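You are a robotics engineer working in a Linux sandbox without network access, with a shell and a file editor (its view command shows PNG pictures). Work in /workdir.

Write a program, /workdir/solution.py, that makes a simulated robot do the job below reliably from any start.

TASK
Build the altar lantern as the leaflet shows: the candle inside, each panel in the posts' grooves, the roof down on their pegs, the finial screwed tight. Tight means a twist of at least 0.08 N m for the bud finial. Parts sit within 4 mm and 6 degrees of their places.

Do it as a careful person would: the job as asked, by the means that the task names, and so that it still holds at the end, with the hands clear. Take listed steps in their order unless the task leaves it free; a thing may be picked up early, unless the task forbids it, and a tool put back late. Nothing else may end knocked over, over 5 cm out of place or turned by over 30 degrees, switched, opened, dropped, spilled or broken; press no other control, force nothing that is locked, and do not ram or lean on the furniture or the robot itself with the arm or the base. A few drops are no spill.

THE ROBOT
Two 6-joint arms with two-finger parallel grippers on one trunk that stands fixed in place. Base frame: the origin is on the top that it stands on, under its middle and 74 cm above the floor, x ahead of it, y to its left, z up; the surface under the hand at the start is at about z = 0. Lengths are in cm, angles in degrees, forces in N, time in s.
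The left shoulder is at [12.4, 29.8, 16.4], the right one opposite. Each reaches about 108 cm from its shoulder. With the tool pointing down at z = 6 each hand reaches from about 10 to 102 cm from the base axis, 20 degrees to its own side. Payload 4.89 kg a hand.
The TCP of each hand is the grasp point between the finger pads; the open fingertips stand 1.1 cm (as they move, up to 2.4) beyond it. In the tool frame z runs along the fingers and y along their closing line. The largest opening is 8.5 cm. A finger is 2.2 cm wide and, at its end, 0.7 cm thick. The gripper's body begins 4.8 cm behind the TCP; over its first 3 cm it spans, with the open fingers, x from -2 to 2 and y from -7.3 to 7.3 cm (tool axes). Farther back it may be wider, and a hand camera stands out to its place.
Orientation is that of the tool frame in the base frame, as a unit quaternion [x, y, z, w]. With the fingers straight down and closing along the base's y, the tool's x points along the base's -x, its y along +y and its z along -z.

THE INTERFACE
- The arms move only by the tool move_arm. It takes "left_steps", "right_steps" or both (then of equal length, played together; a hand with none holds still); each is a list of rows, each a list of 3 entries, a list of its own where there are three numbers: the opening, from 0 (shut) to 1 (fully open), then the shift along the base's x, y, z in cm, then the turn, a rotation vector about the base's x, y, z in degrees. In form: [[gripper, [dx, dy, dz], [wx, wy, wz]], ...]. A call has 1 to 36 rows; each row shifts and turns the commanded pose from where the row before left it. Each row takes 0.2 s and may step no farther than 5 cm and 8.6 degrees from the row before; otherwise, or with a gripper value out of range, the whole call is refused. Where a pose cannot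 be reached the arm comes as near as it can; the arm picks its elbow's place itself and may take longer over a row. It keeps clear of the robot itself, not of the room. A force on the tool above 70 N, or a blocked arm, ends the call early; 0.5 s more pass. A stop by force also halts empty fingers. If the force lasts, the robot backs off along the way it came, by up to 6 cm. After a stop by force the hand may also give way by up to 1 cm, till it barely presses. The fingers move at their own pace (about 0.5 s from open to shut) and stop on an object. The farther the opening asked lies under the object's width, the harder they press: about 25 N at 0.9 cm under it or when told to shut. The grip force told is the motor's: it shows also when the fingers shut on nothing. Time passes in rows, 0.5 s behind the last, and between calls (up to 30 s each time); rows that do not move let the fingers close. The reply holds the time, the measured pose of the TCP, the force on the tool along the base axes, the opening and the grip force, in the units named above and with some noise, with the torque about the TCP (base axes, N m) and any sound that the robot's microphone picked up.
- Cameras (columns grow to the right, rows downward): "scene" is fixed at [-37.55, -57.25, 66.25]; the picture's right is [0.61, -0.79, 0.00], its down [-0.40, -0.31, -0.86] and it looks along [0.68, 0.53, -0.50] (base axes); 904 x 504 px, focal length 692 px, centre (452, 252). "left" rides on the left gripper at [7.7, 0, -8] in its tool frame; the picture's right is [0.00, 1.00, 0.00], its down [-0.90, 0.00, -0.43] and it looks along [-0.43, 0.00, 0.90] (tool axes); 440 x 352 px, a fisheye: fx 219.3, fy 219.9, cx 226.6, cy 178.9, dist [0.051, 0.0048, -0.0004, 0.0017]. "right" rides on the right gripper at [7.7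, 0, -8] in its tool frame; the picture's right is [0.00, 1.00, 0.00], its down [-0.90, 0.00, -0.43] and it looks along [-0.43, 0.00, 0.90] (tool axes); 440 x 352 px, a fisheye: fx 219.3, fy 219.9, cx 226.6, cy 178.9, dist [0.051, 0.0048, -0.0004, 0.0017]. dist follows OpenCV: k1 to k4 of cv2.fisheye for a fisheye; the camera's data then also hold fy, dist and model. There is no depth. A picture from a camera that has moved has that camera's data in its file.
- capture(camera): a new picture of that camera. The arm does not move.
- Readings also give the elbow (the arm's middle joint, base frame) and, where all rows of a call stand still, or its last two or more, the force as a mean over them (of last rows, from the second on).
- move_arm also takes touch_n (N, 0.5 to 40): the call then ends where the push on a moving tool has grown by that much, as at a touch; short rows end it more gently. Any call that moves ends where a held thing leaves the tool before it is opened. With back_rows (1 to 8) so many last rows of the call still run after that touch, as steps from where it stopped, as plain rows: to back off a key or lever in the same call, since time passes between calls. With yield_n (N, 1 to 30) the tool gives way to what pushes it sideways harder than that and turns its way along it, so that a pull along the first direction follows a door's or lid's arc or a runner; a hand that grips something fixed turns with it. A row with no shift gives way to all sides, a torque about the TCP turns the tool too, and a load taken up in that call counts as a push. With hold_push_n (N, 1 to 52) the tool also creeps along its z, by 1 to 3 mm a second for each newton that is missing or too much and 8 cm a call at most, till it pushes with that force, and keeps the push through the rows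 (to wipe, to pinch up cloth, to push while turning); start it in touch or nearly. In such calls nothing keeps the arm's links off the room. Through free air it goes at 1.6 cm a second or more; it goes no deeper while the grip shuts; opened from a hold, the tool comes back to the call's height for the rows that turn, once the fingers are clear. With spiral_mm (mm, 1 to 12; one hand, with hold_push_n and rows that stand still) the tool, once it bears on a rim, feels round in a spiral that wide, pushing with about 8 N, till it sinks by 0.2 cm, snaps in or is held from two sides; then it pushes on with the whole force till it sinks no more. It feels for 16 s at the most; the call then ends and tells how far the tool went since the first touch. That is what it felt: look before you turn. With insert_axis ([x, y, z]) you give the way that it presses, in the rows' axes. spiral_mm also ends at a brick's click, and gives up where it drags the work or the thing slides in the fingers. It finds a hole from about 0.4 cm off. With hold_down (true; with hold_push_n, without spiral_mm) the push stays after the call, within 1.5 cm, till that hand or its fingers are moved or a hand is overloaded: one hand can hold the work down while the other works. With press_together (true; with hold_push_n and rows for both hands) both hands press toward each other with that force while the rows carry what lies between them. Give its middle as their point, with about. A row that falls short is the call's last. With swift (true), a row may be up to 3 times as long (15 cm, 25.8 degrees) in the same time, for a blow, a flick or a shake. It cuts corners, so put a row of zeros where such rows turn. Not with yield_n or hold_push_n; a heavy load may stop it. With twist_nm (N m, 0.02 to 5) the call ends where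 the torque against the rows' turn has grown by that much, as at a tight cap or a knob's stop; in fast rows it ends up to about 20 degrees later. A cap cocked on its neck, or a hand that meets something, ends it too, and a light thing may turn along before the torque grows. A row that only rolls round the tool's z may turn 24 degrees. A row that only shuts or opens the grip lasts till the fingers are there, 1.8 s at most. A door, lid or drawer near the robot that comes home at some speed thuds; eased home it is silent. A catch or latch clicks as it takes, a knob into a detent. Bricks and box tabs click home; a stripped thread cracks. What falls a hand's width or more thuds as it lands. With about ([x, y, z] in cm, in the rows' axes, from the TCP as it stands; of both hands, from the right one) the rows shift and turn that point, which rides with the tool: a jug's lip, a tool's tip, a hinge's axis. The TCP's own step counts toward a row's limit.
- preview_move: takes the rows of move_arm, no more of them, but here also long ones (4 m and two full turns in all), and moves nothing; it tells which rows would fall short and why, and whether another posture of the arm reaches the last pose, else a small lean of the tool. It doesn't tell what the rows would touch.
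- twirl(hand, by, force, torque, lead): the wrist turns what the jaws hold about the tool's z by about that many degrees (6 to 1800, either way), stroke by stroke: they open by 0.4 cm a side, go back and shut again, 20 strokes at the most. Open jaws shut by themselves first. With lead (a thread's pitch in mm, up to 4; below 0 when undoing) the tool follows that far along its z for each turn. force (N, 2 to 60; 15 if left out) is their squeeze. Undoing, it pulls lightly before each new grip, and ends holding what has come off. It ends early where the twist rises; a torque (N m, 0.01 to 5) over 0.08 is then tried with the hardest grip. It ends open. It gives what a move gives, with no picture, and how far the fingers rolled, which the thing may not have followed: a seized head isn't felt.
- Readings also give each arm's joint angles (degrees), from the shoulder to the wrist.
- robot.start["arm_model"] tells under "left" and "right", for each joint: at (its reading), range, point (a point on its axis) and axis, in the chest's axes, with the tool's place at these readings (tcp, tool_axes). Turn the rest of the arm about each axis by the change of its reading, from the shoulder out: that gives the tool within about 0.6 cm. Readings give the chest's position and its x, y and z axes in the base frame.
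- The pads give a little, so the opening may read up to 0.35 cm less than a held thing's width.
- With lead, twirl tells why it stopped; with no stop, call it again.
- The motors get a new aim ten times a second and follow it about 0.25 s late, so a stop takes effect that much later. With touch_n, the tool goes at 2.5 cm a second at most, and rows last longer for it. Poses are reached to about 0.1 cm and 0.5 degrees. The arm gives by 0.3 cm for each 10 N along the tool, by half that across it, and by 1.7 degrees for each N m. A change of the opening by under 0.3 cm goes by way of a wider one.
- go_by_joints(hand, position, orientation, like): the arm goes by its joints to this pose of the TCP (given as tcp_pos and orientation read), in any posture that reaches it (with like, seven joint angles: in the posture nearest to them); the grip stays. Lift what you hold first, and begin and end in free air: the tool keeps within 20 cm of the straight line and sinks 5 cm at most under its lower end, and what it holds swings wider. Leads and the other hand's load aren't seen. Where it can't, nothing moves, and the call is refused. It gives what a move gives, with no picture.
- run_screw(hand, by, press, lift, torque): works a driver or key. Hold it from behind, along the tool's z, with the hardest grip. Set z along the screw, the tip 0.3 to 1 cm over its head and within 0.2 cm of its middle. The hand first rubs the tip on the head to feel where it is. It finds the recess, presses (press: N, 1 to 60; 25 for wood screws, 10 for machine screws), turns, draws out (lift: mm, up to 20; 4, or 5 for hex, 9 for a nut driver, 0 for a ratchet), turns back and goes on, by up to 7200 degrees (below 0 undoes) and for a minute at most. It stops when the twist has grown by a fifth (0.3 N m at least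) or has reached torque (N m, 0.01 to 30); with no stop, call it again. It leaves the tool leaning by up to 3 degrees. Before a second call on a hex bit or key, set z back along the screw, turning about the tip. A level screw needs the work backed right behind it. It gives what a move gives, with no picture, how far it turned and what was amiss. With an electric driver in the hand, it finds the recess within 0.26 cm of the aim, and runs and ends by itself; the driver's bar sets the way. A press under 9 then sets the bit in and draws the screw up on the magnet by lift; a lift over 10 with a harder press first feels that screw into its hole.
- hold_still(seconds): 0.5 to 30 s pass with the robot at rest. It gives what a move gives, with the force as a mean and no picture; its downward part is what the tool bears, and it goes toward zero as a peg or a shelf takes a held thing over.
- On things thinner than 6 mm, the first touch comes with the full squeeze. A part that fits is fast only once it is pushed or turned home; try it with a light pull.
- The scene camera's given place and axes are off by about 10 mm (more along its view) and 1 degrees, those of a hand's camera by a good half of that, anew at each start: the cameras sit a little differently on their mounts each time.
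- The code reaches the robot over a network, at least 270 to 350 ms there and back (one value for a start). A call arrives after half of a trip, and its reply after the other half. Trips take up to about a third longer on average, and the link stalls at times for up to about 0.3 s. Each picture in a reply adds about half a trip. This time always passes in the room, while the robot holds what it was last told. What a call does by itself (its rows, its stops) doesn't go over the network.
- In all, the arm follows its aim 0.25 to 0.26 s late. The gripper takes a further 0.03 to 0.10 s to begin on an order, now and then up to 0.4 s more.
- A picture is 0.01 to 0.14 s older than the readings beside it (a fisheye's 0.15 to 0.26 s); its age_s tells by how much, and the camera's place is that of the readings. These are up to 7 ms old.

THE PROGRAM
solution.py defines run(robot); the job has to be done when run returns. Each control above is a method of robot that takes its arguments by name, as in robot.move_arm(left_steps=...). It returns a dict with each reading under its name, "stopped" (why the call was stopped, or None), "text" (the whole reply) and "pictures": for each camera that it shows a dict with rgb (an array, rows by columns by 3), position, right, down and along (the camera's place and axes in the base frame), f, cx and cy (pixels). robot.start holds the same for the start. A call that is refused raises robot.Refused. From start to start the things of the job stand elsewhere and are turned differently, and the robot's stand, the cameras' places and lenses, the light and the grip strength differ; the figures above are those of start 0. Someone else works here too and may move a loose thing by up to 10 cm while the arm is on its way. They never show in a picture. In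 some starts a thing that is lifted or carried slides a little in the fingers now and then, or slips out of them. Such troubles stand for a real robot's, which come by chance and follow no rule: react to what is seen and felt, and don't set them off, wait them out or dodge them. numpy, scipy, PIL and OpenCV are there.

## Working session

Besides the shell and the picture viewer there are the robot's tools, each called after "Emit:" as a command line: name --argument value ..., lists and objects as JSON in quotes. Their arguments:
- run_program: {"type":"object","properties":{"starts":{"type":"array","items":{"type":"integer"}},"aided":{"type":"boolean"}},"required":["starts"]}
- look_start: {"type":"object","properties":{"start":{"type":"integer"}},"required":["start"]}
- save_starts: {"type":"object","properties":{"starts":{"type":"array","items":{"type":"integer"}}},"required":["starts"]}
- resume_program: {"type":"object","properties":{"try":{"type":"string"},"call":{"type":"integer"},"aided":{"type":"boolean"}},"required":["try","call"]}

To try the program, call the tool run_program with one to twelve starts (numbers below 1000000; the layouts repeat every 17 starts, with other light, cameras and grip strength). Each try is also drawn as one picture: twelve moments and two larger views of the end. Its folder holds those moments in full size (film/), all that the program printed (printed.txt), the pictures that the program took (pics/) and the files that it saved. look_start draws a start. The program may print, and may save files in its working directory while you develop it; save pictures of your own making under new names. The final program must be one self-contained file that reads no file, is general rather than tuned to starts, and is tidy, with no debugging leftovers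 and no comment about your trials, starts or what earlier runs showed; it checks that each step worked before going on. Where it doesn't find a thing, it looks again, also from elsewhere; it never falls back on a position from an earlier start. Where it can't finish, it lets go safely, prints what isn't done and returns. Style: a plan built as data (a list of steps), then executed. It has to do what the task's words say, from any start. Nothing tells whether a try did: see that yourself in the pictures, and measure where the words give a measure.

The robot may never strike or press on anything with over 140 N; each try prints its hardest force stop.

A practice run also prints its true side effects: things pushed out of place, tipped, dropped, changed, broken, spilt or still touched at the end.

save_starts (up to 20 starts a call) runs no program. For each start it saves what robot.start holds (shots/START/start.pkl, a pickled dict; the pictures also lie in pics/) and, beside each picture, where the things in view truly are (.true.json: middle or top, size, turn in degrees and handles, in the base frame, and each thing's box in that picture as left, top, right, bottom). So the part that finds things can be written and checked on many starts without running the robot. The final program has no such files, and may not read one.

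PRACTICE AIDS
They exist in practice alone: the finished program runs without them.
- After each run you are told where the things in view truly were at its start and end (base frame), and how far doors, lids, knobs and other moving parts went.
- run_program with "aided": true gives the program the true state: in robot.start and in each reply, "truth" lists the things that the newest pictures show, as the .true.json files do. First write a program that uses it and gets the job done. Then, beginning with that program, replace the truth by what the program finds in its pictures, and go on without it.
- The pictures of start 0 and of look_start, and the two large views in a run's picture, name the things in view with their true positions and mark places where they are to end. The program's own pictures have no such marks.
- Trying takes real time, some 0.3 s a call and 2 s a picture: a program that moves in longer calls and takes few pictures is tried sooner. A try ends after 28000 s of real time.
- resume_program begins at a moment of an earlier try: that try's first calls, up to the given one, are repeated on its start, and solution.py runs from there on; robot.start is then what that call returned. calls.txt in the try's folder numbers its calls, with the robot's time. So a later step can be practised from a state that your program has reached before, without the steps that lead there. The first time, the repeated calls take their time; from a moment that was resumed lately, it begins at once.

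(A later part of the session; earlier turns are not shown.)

View /workdir/view/ov0.png

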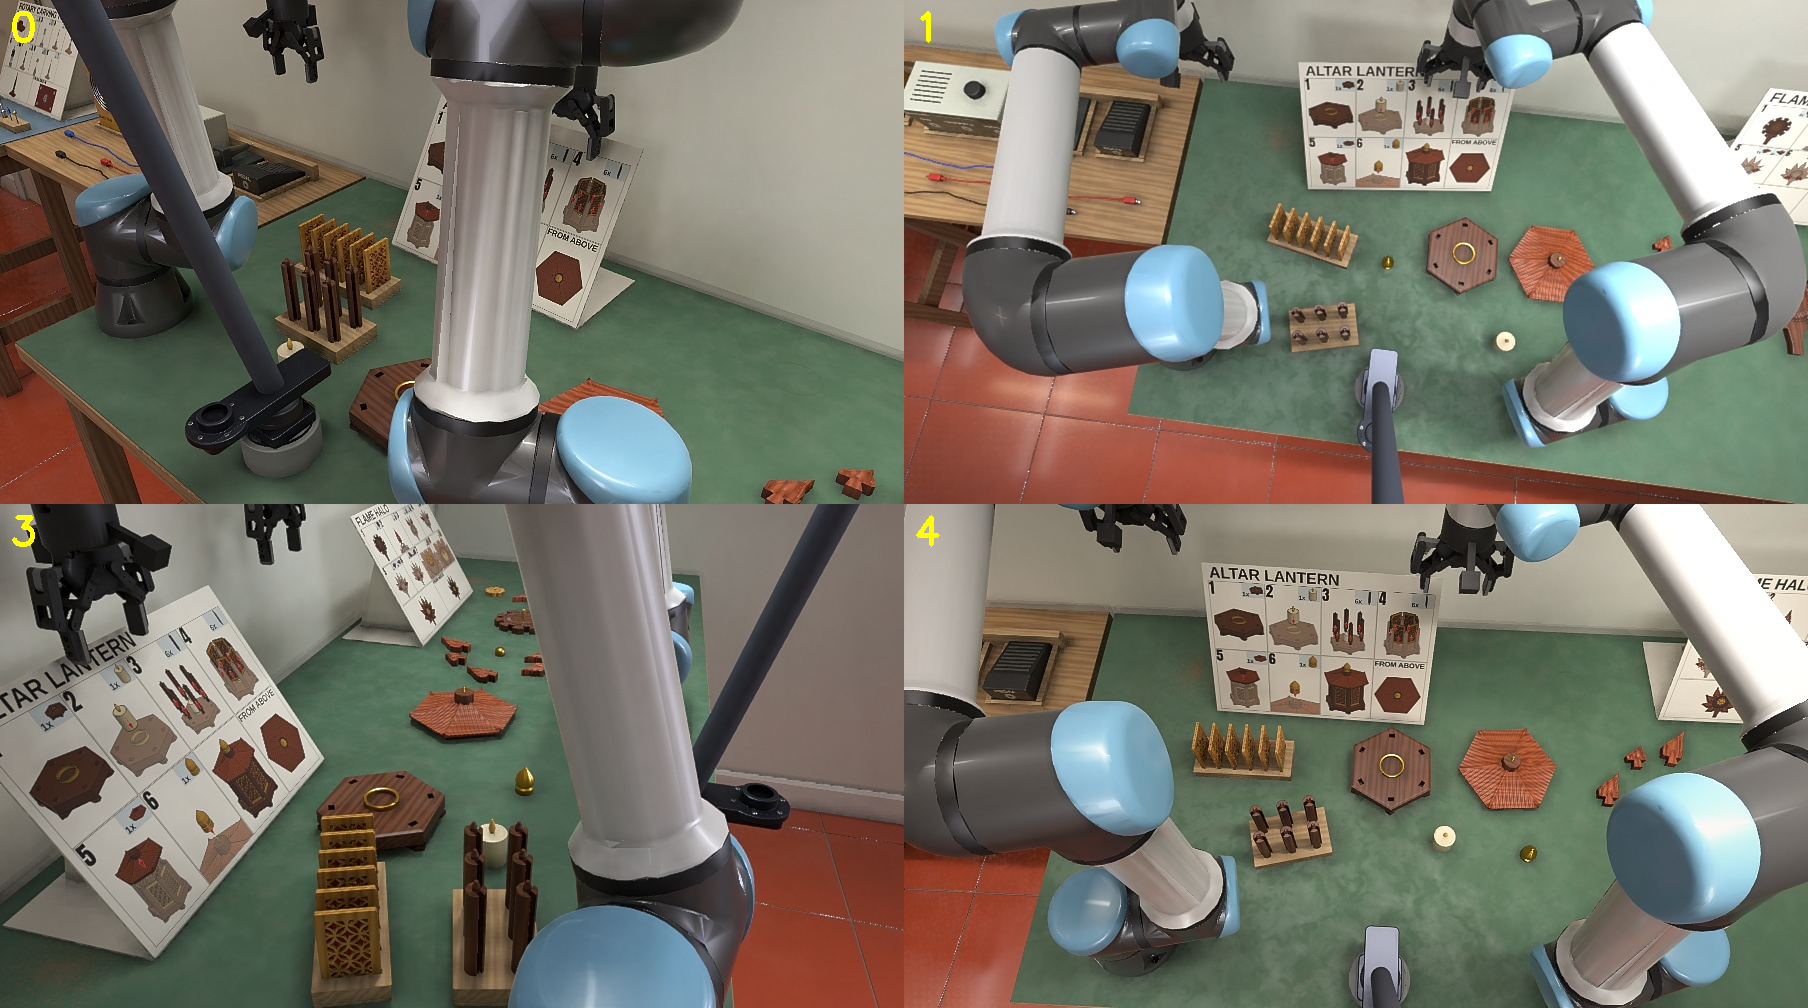

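View /workdir/view/ov1.png

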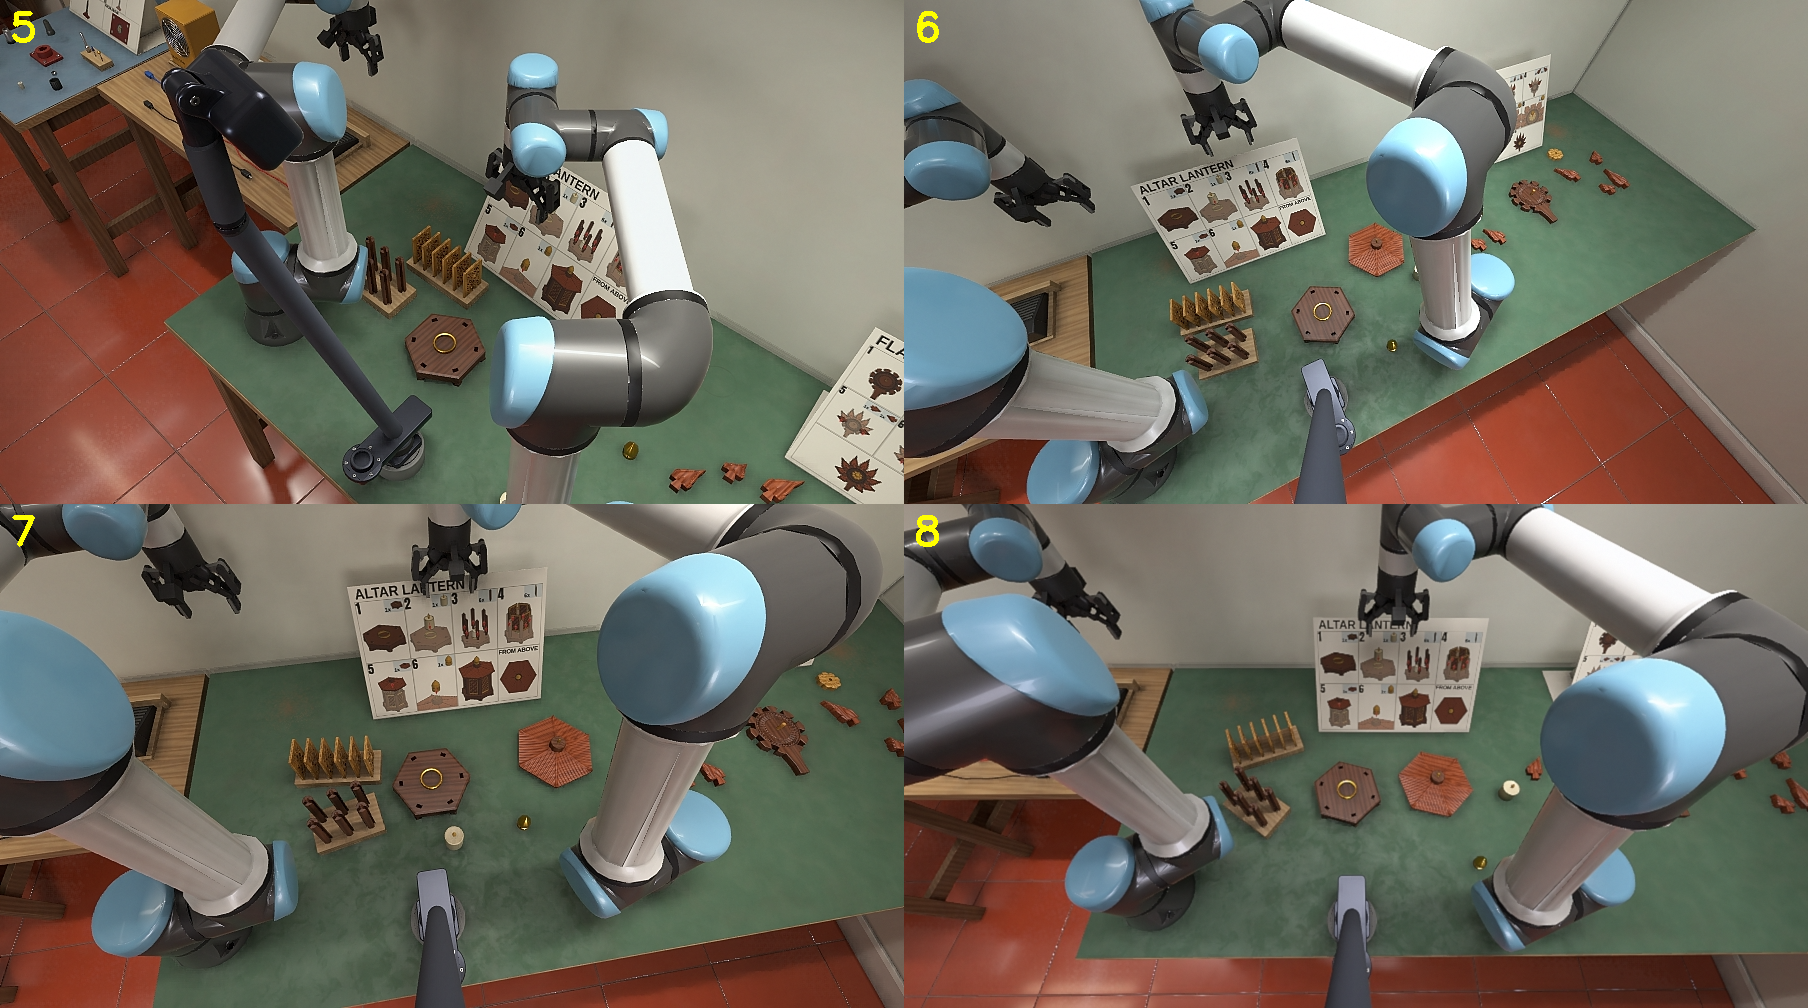

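View /workdir/view/ov2.png

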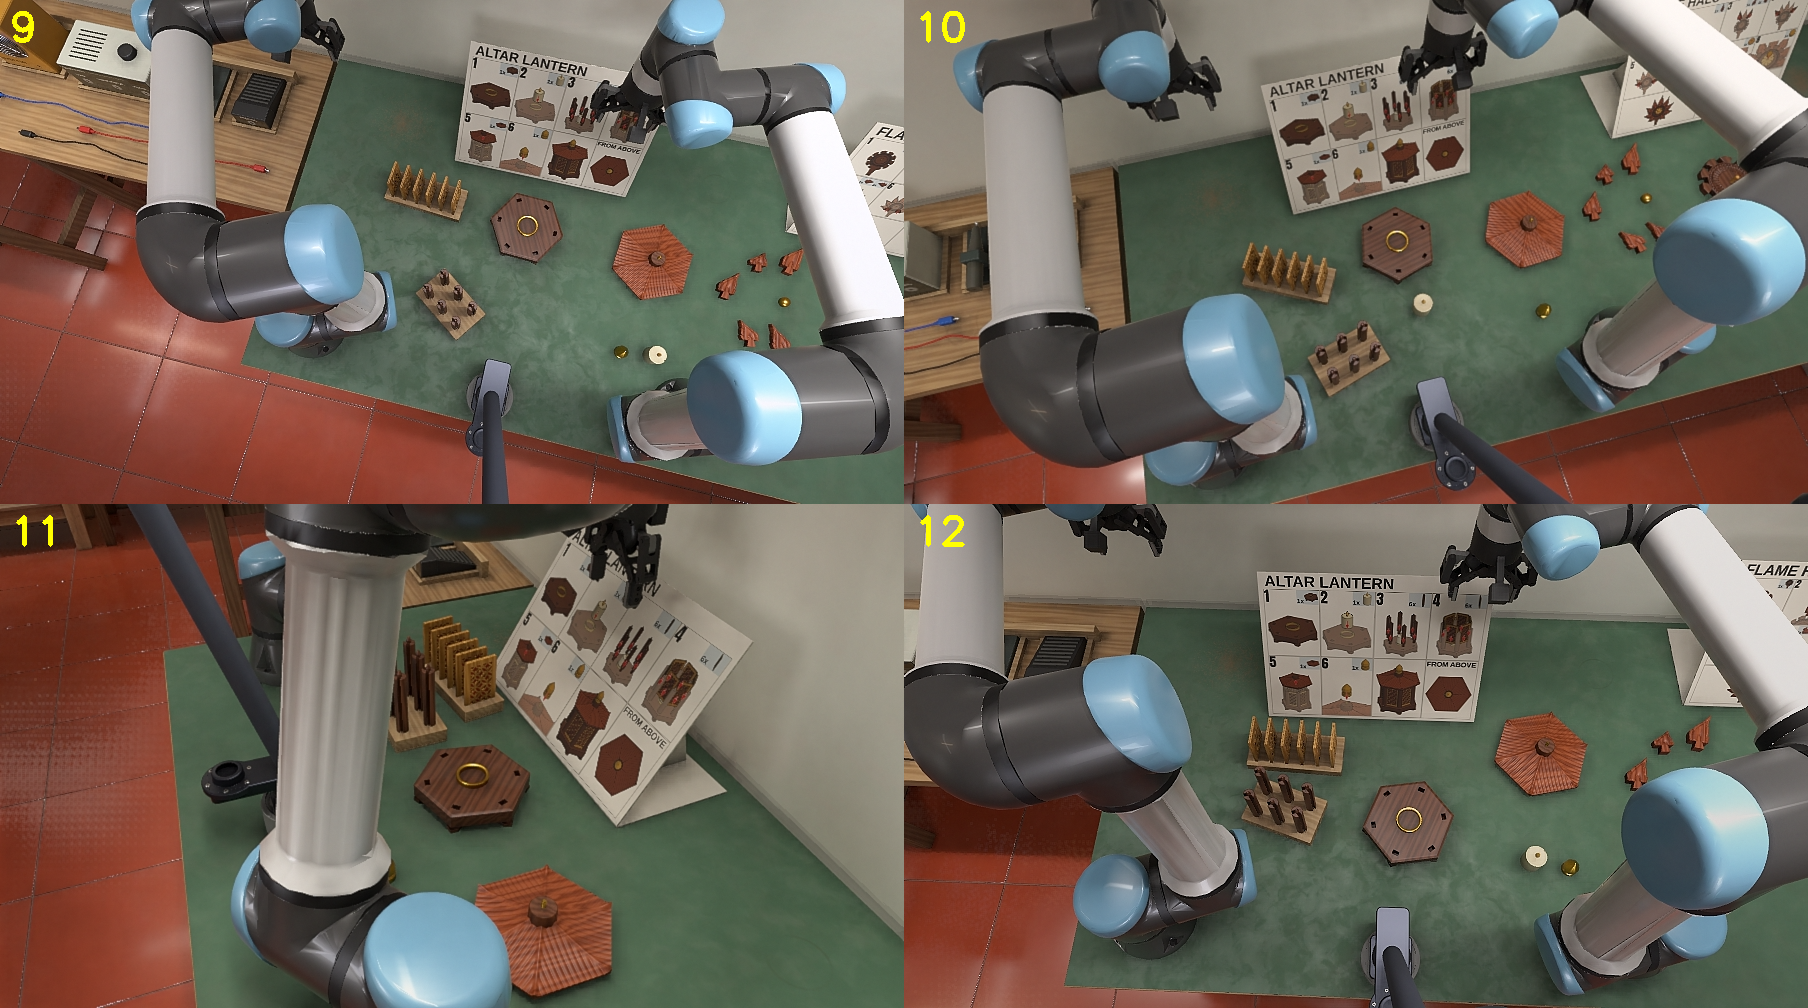

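View /workdir/view/ov3.png

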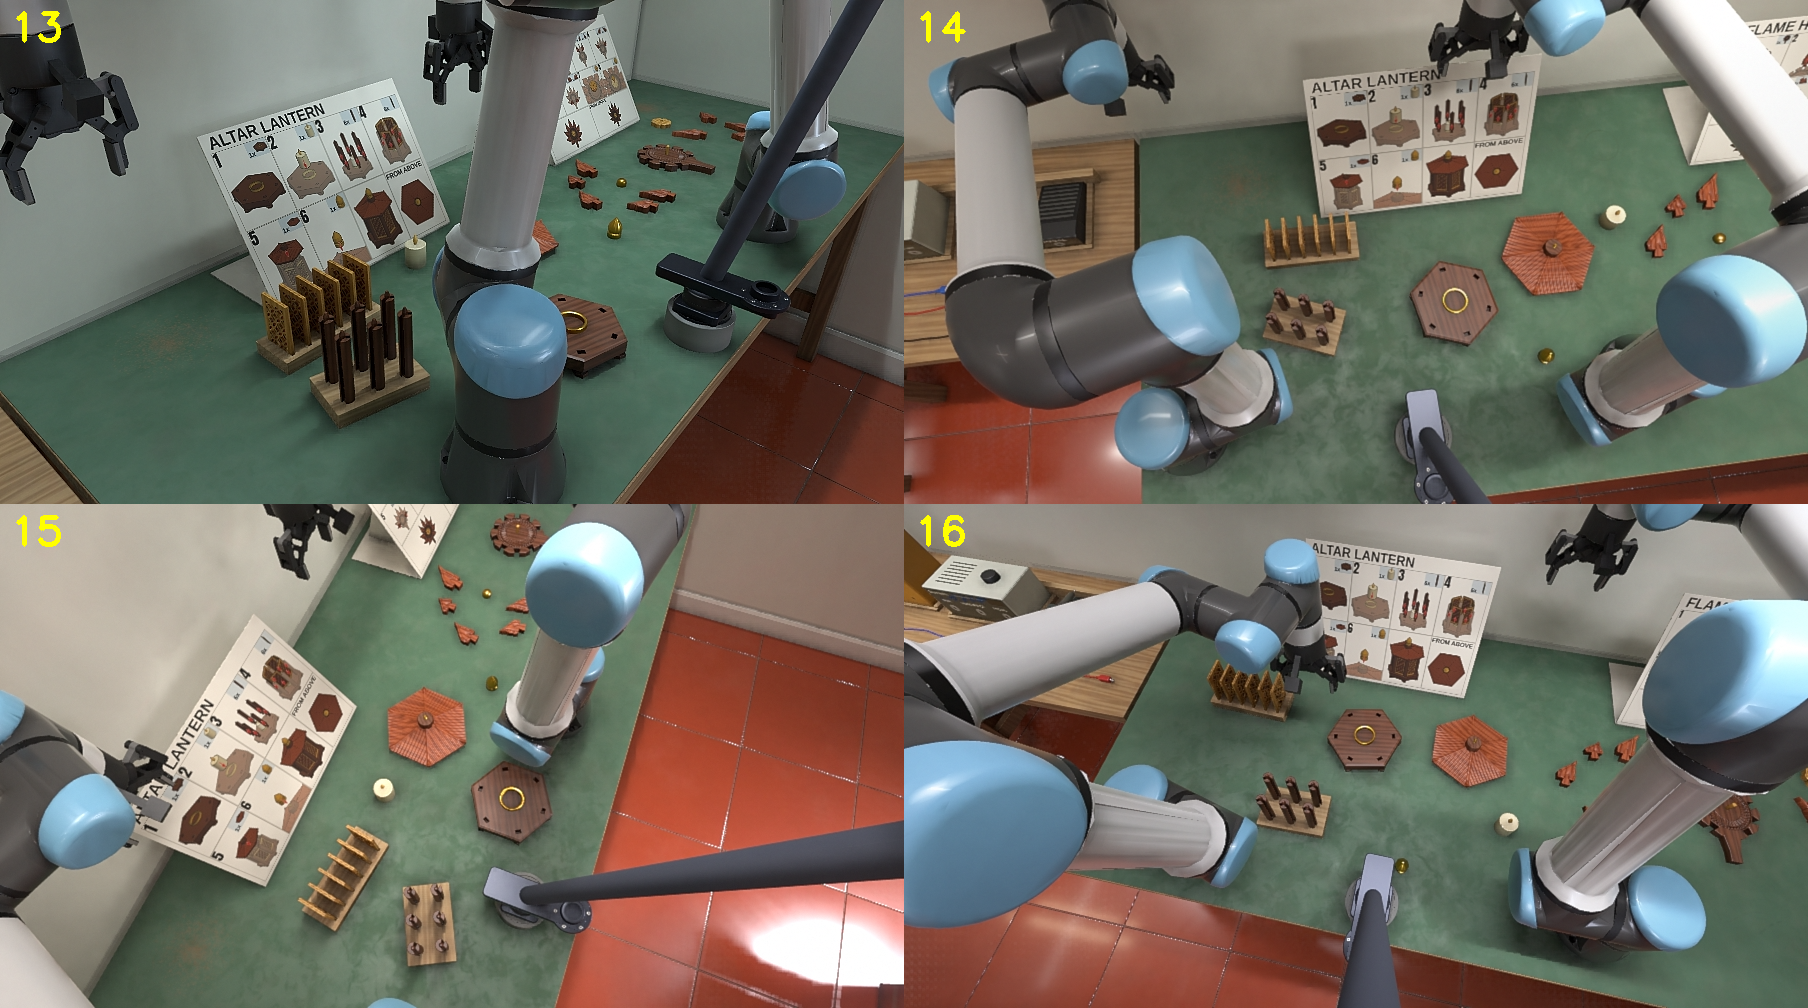

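```bash
cd /workdir; cat > solution.py <<'E'
import numpy as np, pickle, time, os
from scipy.spatial.transform import Rotation as Rot

DOWN = Rot.from_quat([0, 1, 0, 0])
def yawed(yaw, pitch=0):
    return Rot.from_euler('z', yaw, degrees=True) * Rot.from_euler('y', -pitch, degrees=True) * DOWN

class Arm:
    def __init__(s, robot, side):
        s.robot, s.side = robot, side
        s.take(robot.start); s.grip = 1.0
    def take(s, r):
        s.p = np.array(r[s.side + '_tcp_pos']); s.R = Rot.from_quat(r[s.side + '_orientation']); s.r = r
    def go(s, p, R=None, grip=None, **kw):
        R = s.R if R is None else R
        if grip is not None: s.grip = grip
        d = np.array(p) - s.p; w = np.degrees((R * s.R.inv()).as_rotvec())
        n = int(max(1, np.ceil(np.linalg.norm(d) / 4), np.ceil(np.linalg.norm(w) / 8)))
        rows = [[s.grip, list(d / n), list(w / n)]] * n + [[s.grip, [0, 0, 0], [0, 0, 0]]]
        t = time.time()
        r = s.robot.move_arm(**{s.side + '_steps': rows}, **kw)
        s.take(r)
        print('go', s.side, np.round(p, 2), '->', s.p, r['stopped'], list(r.get('pictures', {})), r[s.side + '_joint angles'], 'real', round(time.time() - t, 2))
        return r

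def run(robot):
    print(os.getcwd(), os.listdir('.'))
    print([m for m in dir(robot) if not m.startswith('_')])
    T = {}
    for t in robot.start['truth']: T.setdefault(t['name'], []).append(t)
    L, R = Arm(robot, 'left'), Arm(robot, 'right')
    out = []
    def snap(a, tag):
        t = time.time()
        r = robot.capture(camera=a.side)
        print('cap', tag, time.time() - t, list(r))
        out.append((tag, a.side, r))
    def cam_at(a, target, dist, yaw, tilt):
        Rr = yawed(yaw, tilt - 25.5)
        along = Rr.apply([-0.431, 0, 0.902])
        c = np.array(target) - dist * along
        p = c - Rr.apply([7.7, 0, -8])
        r = a.go(p, Rr)
        return r
    r = R.go([42, -8, 34]); print(r['text'])
    cam_at(R, [55, 4, 14], 30, 0, 50); snap(R, 'leaflet')
    cam_at(R, [57, 8, 17], 20, 0, 50); snap(R, 'leaflet')
    cam_at(R, [57, -6, 17], 20, 0, 50); snap(R, 'leaflet')
    R.go([35, -5, 30], yawed(0))
    b = np.array(T['lantern base'][0]['centre'])
    cam_at(R, [b[0], b[1], 4], 18, 0, 0); snap(R, 'base')
    cam_at(R, [b[0], b[1], 4], 18, 0, 45); snap(R, 'base')
    R.go([35, -15, 25], yawed(0))
    b = np.array(T['lantern roof'][0]['centre'])
    cam_at(R, [b[0], b[1], 4], 18, 0, 0); snap(R, 'roof')
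    cam_at(R, [b[0], b[1], 4], 18, 0, 50); snap(R, 'roof')
    R.go([35, -25, 25], yawed(0))
    b = np.array(T['bud finial'][0]['centre'])
    R.go([b[0], b[1], 7], yawed(0)); snap(R, 'finial')
    R.go([b[0], b[1], 17], yawed(0))
    b = np.array(T['battery candle'][0]['centre'])
    R.go([b[0], b[1], 10], yawed(0)); snap(R, 'candle')
    R.go([40, -30, 30], yawed(0))
    b = np.mean([t['centre'] for t in T['lantern post']], 0)
    L.go([40, 25, 33])
    cam_at(L, [b[0], b[1], 13], 15, 0, 0); snap(L, 'posts')
    L.go([b[0], b[1], 17], yawed(0)); snap(L, 'posts')
    L.go([b[0], b[1], 17], yawed(-80)); snap(L, 'posts')
    L.go([b[0], b[1], 17], yawed(-160)); snap(L, 'posts')
    L.go([b[0], b[1], 25], yawed(0))
    b = np.mean([t['centre'] for t in T['pierced panel']], 0)
    cam_at(L, [b[0], b[1], 10], 16, 0, 0); snap(L, 'panels')
    L.go([b[0], b[1], 15], yawed(0)); snap(L, 'panels')
    L.go([b[0], b[1] - 8, 15], yawed(70)); snap(L, 'panels')
    pickle.dump(out, open('explore.pkl', 'wb'))
E
```

```text
(no output)
```

Emit:
run_program --starts '[4]' --aided true

```text
start 4: the program ran to its end; ended at 65 s after 40 calls; force stops 0; side effects: none; picture: runs/003_start4/film.png
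truly, at the start (base frame, cm): lantern base middle [38.0, -1.2, 2.0], turned 1.0 degrees; battery candle middle [24.5, -11.0, 3.1], turned -25.0 degrees; lantern post middle [20.3, 20.7, 7.0], turned 14.0 degrees; pierced panel middle [39.2, 34.8, 5.4], turned 0.0 degrees; lantern post middle [24.8, 21.8, 7.0], turned 14.0 degrees; pierced panel middle [39.2, 31.8, 5.4], turned 0.0 degrees; lantern post middle [21.4, 16.3, 7.0], turned 14.0 degrees; pierced panel middle [39.2, 28.8, 5.4], turned 0.0 degrees; lantern post middle [25.9, 17.4, 7.0], turned 14.0 degrees; pierced panel middle [39.1, 25.8, 5.4], turned 0.0 degrees; lantern post middle [22.5, 12.0, 7.0], turned 14.0 degrees; pierced panel middle [39.1, 22.8, 5.4], turned 0.0 degrees; lantern post middle [27.0, 13.1, 7.0], turned 14.0 degrees; pierced panel middle [39.1, 19.8, 5.4], turned 0.0 degrees; lantern roof middle [39.6, -23.7, 3.2], turned -86.0 degrees; bud finial middle [22.9, -26.6, 2.1], turned -91.0 degrees
truly, at the end (base frame, cm): lantern base middle [38.0, -1.2, 2.0], turned 1.0 degrees; battery candle middle [24.5, -11.0, 3.1], turned -25.0 degrees; lantern post middle [20.3, 20.7, 7.0], turned 14.0 degrees; pierced panel middle [39.2, 34.8, 5.4], turned 0.0 degrees; lantern post middle [24.8, 21.8, 7.0], turned 14.0 degrees; pierced panel middle [39.2, 31.8, 5.4], turned 0.0 degrees; lantern post middle [21.4, 16.3, 7.0], turned 14.0 degrees; pierced panel middle [39.2, 28.8, 5.4], turned 0.0 degrees; lantern post middle [25.9, 17.4, 7.0], turned 14.0 degrees; pierced panel middle [39.1, 25.8, 5.4], turned 0.0 degrees; lantern post middle [22.5, 12.0, 7.0], turned 14.0 degrees; pierced panel middle [39.1, 22.8, 5.4], turned 0.0 degrees; lantern post middle [27.0, 13.1, 7.0], turned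 14.0 degrees; pierced panel middle [39.1, 19.8, 5.4], turned 0.0 degrees; lantern roof middle [39.6, -23.7, 3.2], turned -86.0 degrees; bud finial middle [22.9, -26.6, 2.1], turned -91.0 degrees
', 'pictures']
go right [ 36.13 -23.7   11.47] -> [ 36.14 -23.6   11.54] None [] [13.1, -18.8, 0.0, 152.6, 157.7, 95.4, 12.0] real 1.81
cap roof 1.4726638793945312 ['stopped', 'text', 'taken', 'truth', 'pictures']
go right [ 35 -25  25] -> [ 34.94 -24.97  25.16] None [] [7.1, -25.1, 0.0, 123.3, 98.3, 90.2, 7.1] real 1.22
go right [ 22.9 -26.6   7. ] -> [ 22.98 -26.67   6.91] None [] [6.4, -37.2, 0.0, 156.4, 119.4, 90.2, 6.4] real 1.33
cap finial 1.2095530033111572 ['stopped', 'text', 'taken', 'truth', 'pictures']
go right [ 22.9 -26.6  17. ] -> [ 22.79 -26.54  16.93] None [] [6.2, -45.7, 0.0, 142.9, 97.0, 89.6, 6.3] real 1.6
go right [ 24.5 -11.   10. ] -> [ 24.54 -11.04   9.97] None [] [37.3, -10.0, 0.0, 137.8, 127.6, 90.0, 37.4] real 1.64
cap candle 1.364241123199463 ['stopped', 'text', 'taken', 'truth', 'pictures']
go right [ 40 -30  30] -> [ 39.74 -30.16  30.09] None [] [-2.7, -22.1, 0.0, 114.3, 92.1, 90.0, -2.6] real 2.11
go left [40 25 33] -> [40.07 24.83 32.86] None [] [6.2, -18.5, 0.0, 108.0, 89.5, 90.0, 6.2] real 1.93
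go left [27.15 16.88 17.46] -> [27.18 17.21 17.69] None [] [18.8, -10.2, 0.0, 122.1, 87.4, 82.3, 16.9] real 1.53
cap posts 1.328052282333374 ['stopped', 'text', 'taken', 'truth', 'pictures']
go left [23.65 16.88 17.  ] -> [23.6  16.86 16.96] None [] [29.0, -27.2, 0.0, 136.7, 109.6, 89.8, 29.1] real 1.35
cap posts 1.4969758987426758 ['stopped', 'text', 'taken', 'truth', 'pictures']
go left [23.65 16.88 17.  ] -> [23.58 16.75 16.92] None [] [29.2, -26.9, 0.0, 136.5, 109.5, 89.9, -51.0] real 2.09
cap posts 1.3084678649902344 ['stopped', 'text', 'taken', 'truth', 'pictures']
go left [23.65 16.88 17.  ] -> [23.67 16.83 17.06] None [] [29.2, -27.1, 0.0, 136.4, 109.5, 90.1, -130.6] real 2.46
cap posts 1.814903736114502 ['stopped', 'text', 'taken', 'truth', 'pictures']
go left [23.65 16.88 25.  ] -> [23.62 16.9  25.05] None [] [29.2, -30.4, 0.0, 126.0, 95.9, 90.2, 29.1] real 2.66
go left [42.64 27.3  15.46] -> [42.74 27.16 15.27] None [] [1.8, 4.6, 0.0, 111.6, 90.6, 89.3, 1.5] real 1.59
cap panels 1.338196039199829 ['stopped', 'text', 'taken', 'truth', 'pictures']
go left [39.15 27.3  15.  ] -> [39.16 27.32 15.16] None [] [2.3, -15.0, 0.0, 132.4, 117.3, 90.1, 2.2] real 1.37
cap panels 1.2746186256408691 ['stopped', 'text', 'taken', 'truth', 'pictures']
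go left [39.15 19.3  15.  ] -> [39.12 19.31 15.01] None [] [14.9, -8.6, 0.0, 128.0, 119.5, 90.0, 85.0] real 1.99
cap panels 1.538827657699585 ['stopped', 'text', 'taken', 'truth', 'pictures']
```

```bash
cd /workdir; ls -R runs/003_start4 | head -80; head -60 runs/003_start4/printed.txt; cat runs/003_start4/calls.txt | head -20
```

```text
runs/003_start4:
calls.txt
explore.pkl
film
film.png
pics
printed.txt
solution.py

runs/003_start4/film:
00_0s.png
01_6s.png
02_11s.png
03_17s.png
04_24s.png
05_31s.png
06_37s.png
07_44s.png
08_51s.png
09_57s.png
10_65s.png
11_65s.png

runs/003_start4/pics:
000_left.json
000_left.png
000_right.json
000_right.png
000_scene.json
000_scene.png
003_right.json
003_right.png
006_right.json
006_right.png
008_right.json
008_right.png
012_right.json
012_right.png
014_right.json
014_right.png
018_right.json
018_right.png
021_right.json
021_right.png
024_right.json
024_right.png
028_right.json
028_right.png
033_left.json
033_left.png
036_left.json
036_left.png
038_left.json
038_left.png
041_left.json
041_left.png
045_left.json
045_left.png
047_left.json
047_left.png
050_left.json
050_left.png
/workdir/runs/003_start4 ['.link', 'solution.py', 'printed.txt', 'pics']
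['Refused', 'start']
go right [42 -8 34] -> [41.93 -8.1  34.03] None [] [27.6, -2.2, 0.0, 93.2, 91.1, 90.0, 27.6] real 1.7
t: 1.7
left_tcp_pos: [59.66, 39.79, 35.62]
left_orientation: [0.0, 1.0, 0.0, 0.0]
left_contact_force: [-0.4, -0.2, -0.2]
left_wrist_torque: [0.01, -0.03, 0.02]
left_width: 8.53
left_gripper_force: 0.1
left_joint angles: [-12.1, 3.8, 0.0, 84.7, 88.5, 90.0, -12.1]
left_elbow: [9.08, 41.73, 58.65]
right_tcp_pos: [41.93, -8.1, 34.03]
right_orientation: [0.0, 1.0, 0.0, 0.001]
right_contact_force: [0.4, -0.5, 0.5]
right_wrist_torque: [-0.02, 0.0, 0.02]
right_width: 8.5
right_gripper_force: 0.1
right_joint angles: [27.6, -2.2, 0.0, 93.2, 91.1, 90.0, 27.6]
right_elbow: [4.35, -42.38, 58.53]
right joints allow a turn about the tool's z of: [140.0, -200.0]
chest position: [-0.01, -0.0, 16.41]
chest axes: [[1.0, -0.0001, 0.0], [0.0001, 1.0, 0.0], [0.0, 0.0, 1.0]]
go right [42.34  4.   29.18] -> [42.3   4.06 29.15] None [] [45.6, 5.5, 0.0, 99.9, 122.7, 107.1, 43.2] real 1.76
cap leaflet 1.5996789932250977 ['stopped', 'text', 'taken', 'truth', 'pictures']
go right [52.    8.   25.75] -> [51.91  8.08 25.75] None [] [41.8, 18.3, 0.0, 89.9, 127.2, 106.1, 38.8] real 1.16
cap leaflet 1.5613865852355957 ['stopped', 'text', 'taken', 'truth', 'pictures']
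go right [52.   -6.   25.75] -> [52.23 -6.23 25.68] None [] [29.5, 4.7, 0.0, 107.6, 134.2, 102.1, 27.2] real 1.41
cap leaflet 1.302241563796997 ['stopped', 'text', 'taken', 'truth', 'pictures']
go right [35 -5 30] -> [34.92 -4.91 30.18] None [] [35.5, -5.1, 0.0, 101.4, 96.1, 89.9, 35.4] real 1.71
go right [41.49 -1.2  11.46] -> [41.65 -1.13 11.3 ] None [] [29.0, 22.6, 0.0, 95.8, 95.9, 78.0, 26.7] real 2.21
cap base 1.25313138961792 ['stopped', 'text', 'taken', 'truth', 'pictures']
go right [35.2  -1.2  11.74] -> [35.11 -1.27 11.78] None [] [45.5, 6.9, 0.0, 125.2, 145.8, 103.4, 44.1] real 1.71
cap base 1.340064525604248 ['stopped', 'text', 'taken', 'truth', 'pictures']
go right [ 35 -15  25] -> [ 35.01 -14.97  25.1 ] None [] [23.3, -15.2, 0.0, 117.2, 102.4, 90.2, 23.1] real 1.46
go right [ 43.09 -23.7   11.46] -> [ 43.08 -23.75  11.25] None [] [5.7, 9.5, 0.0, 112.8, 96.7, 87.5, 5.4] real 1.49
cap roof 1.3218915462493896 ['stopped', 'text', 'taken', 'truth', 'pictures']
go right [ 36.13 -23.7   11.47] -> [ 36.14 -23.6   11.54] None [] [13.1, -18.8, 0.0, 152.6, 157.7, 95.4, 12.0] real 1.81
cap roof 1.4726638793945312 ['stopped', 'text', 'taken', 'truth', 'pictures']
go right [ 35 -25  25] -> [ 34.94 -24.97  25.16] None [] [7.1, -25.1, 0.0, 123.3, 98.3, 90.2, 7.1] real 1.22
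go right [ 22.9 -26.6   7. ] -> [ 22.98 -26.67   6.91] None [] [6.4, -37.2, 0.0, 156.4, 119.4, 90.2, 6.4] real 1.33
cap finial 1.2095530033111572 ['stopped', 'text', 'taken', 'truth', 'pictures']
go right [ 22.9 -26.6  17. ] -> [ 22.79 -26.54  16.93] None [] [6.2, -45.7, 0.0, 142.9, 97.0, 89.6, 6.3] real 1.6
go right [ 24.5 -11.   10. ] -> [ 24.54 -11.04   9.97] None [] [37.3, -10.0, 0.0, 137.8, 127.6, 90.0, 37.4] real 1.64
cap candle 1.364241123199463 ['stopped', 'text', 'taken', 'truth', 'pictures']
go right [ 40 -30  30] -> [ 39.74 -30.16  30.09] None [] [-2.7, -22.1, 0.0, 114.3, 92.1, 90.0, -2.6] real 2.11
go left [40 25 33] -> [40.07 24.83 32.86] None [] [6.2, -18.5, 0.0, 108.0, 89.5, 90.0, 6.2] real 1.93
go left [27.15 16.88 17.46] -> [27.18 17.21 17.69] None [] [18.8, -10.2, 0.0, 122.1, 87.4, 82.3, 16.9] real 1.53
cap posts 1.328052282333374 ['stopped', 'text', 'taken', 'truth', 'pictures']
go left [23.65 16.88 17.  ] -> [23.6  16.86 16.96] None [] [29.0, -27.2, 0.0, 136.7, 109.6, 89.8, 29.1] real 1.35
cap posts 1.4969758987426758 ['stopped', 'text', 'taken', 'truth', 'pictures']
go left [23.65 16.88 17.  ] -> [23.58 16.75 16.92] None [] [29.2, -26.9, 0.0, 136.5, 109.5, 89.9, -51.0] real 2.09
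cap posts 1.3084678649902344 ['stopped', 'text', 'taken', 'truth', 'pictures']
go left [23.65 16.88 17.  ] -> [23.67 16.83 17.06] None [] [29.2, -27.1, 0.0, 136.4, 109.5, 90.1, -130.6] real 2.46
cap posts 1.814903736114502 ['stopped', 'text', 'taken', 'truth', 'pictures']
go left [23.65 16.88 25.  ] -> [23.62 16.9  25.05] None [] [29.2, -30.4, 0.0, 126.0, 95.9, 90.2, 29.1] real 2.66
go left [42.64 27.3  15.46] -> [42.74 27.16 15.27] None [] [1.8, 4.6, 0.0, 111.6, 90.6, 89.3, 1.5] real 1.59
cap panels 1.338196039199829 ['stopped', 'text', 'taken', 'truth', 'pictures']
go left [39.15 27.3  15.  ] -> [39.16 27.32 15.16] None [] [2.3, -15.0, 0.0, 132.4, 117.3, 90.1, 2.2] real 1.37
cap panels 1.2746186256408691 ['stopped', 'text', 'taken', 'truth', 'pictures']
1 1.7 s move_arm
2 3.6 s move_arm
3 4.0 s capture
4 5.8 s move_arm
5 6.2 s capture
6 8.3 s move_arm
7 8.7 s capture
8 11.1 s move_arm
9 13.4 s move_arm
10 13.8 s capture
11 16.2 s move_arm
12 16.7 s capture
13 18.9 s move_arm
14 21.0 s move_arm
15 21.4 s capture
16 24.0 s move_arm
17 24.4 s capture
18 26.5 s move_arm
19 28.8 s move_arm
20 29.1 s capture
```

View /workdir/runs/003_start4/film.png

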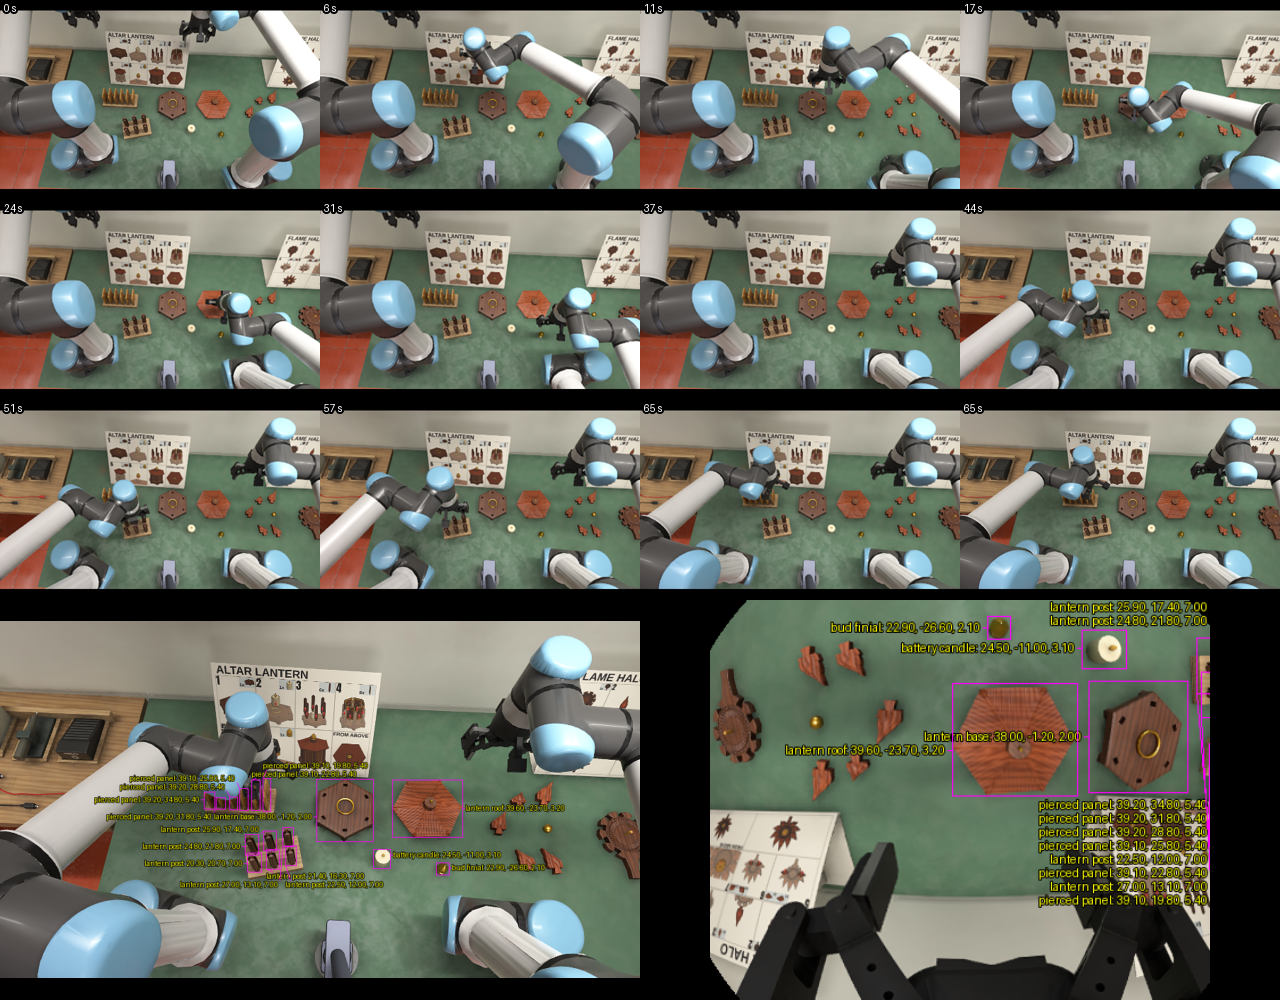

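```bash
cd /workdir; cat > mont.py <<'E'
import sys, cv2, numpy as np
def mont(files, out, scale=2, cols=2, rot=False):
    ims=[]
    for f in files:
        im=cv2.imread(f) if isinstance(f,str) else f
        if rot: im=im[::-1,::-1]
        im=cv2.resize(im,None,fx=scale,fy=scale,interpolation=cv2.INTER_CUBIC)
        if isinstance(f,str): cv2.putText(im,f.split('/')[-1],(5,18),0,0.6,(0,255,255),1)
        ims.append(im)
    h=max(i.shape[0] for i in ims); w=max(i.shape[1] for i in ims)
    rows=(len(ims)+cols-1)//cols
    M=np.zeros((rows*h,cols*w,3),np.uint8)
    for k,im in enumerate(ims):
        M[(k//cols)*h:(k//cols)*h+im.shape[0],(k%cols)*w:(k%cols)*w+im.shape[1]]=im
    cv2.imwrite(out,M)
if __name__=='__main__':
    mont(sys.argv[4:],sys.argv[1],float(sys.argv[2]),int(sys.argv[3]))
E
python3 - <<'E'
from mont import mont
d='runs/003_start4/pics/'
mont([d+f'{i:03d}_right.png' for i in (3,6,8)],'view/a.png',2,2,True)
mont([d+f'{i:03d}_right.png' for i in (12,14,18,21)],'view/b.png',2,2,True)
mont([d+f'{i:03d}_left.png' for i in (33,36,38,41)],'view/c.png',2,2,True)
mont([d+f'{i:03d}_left.png' for i in (45,50)]+[d+f'{i:03d}_right.png' for i in (24,28)],'view/d.png',2,2,True)
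E
```

```text
(no output)
```

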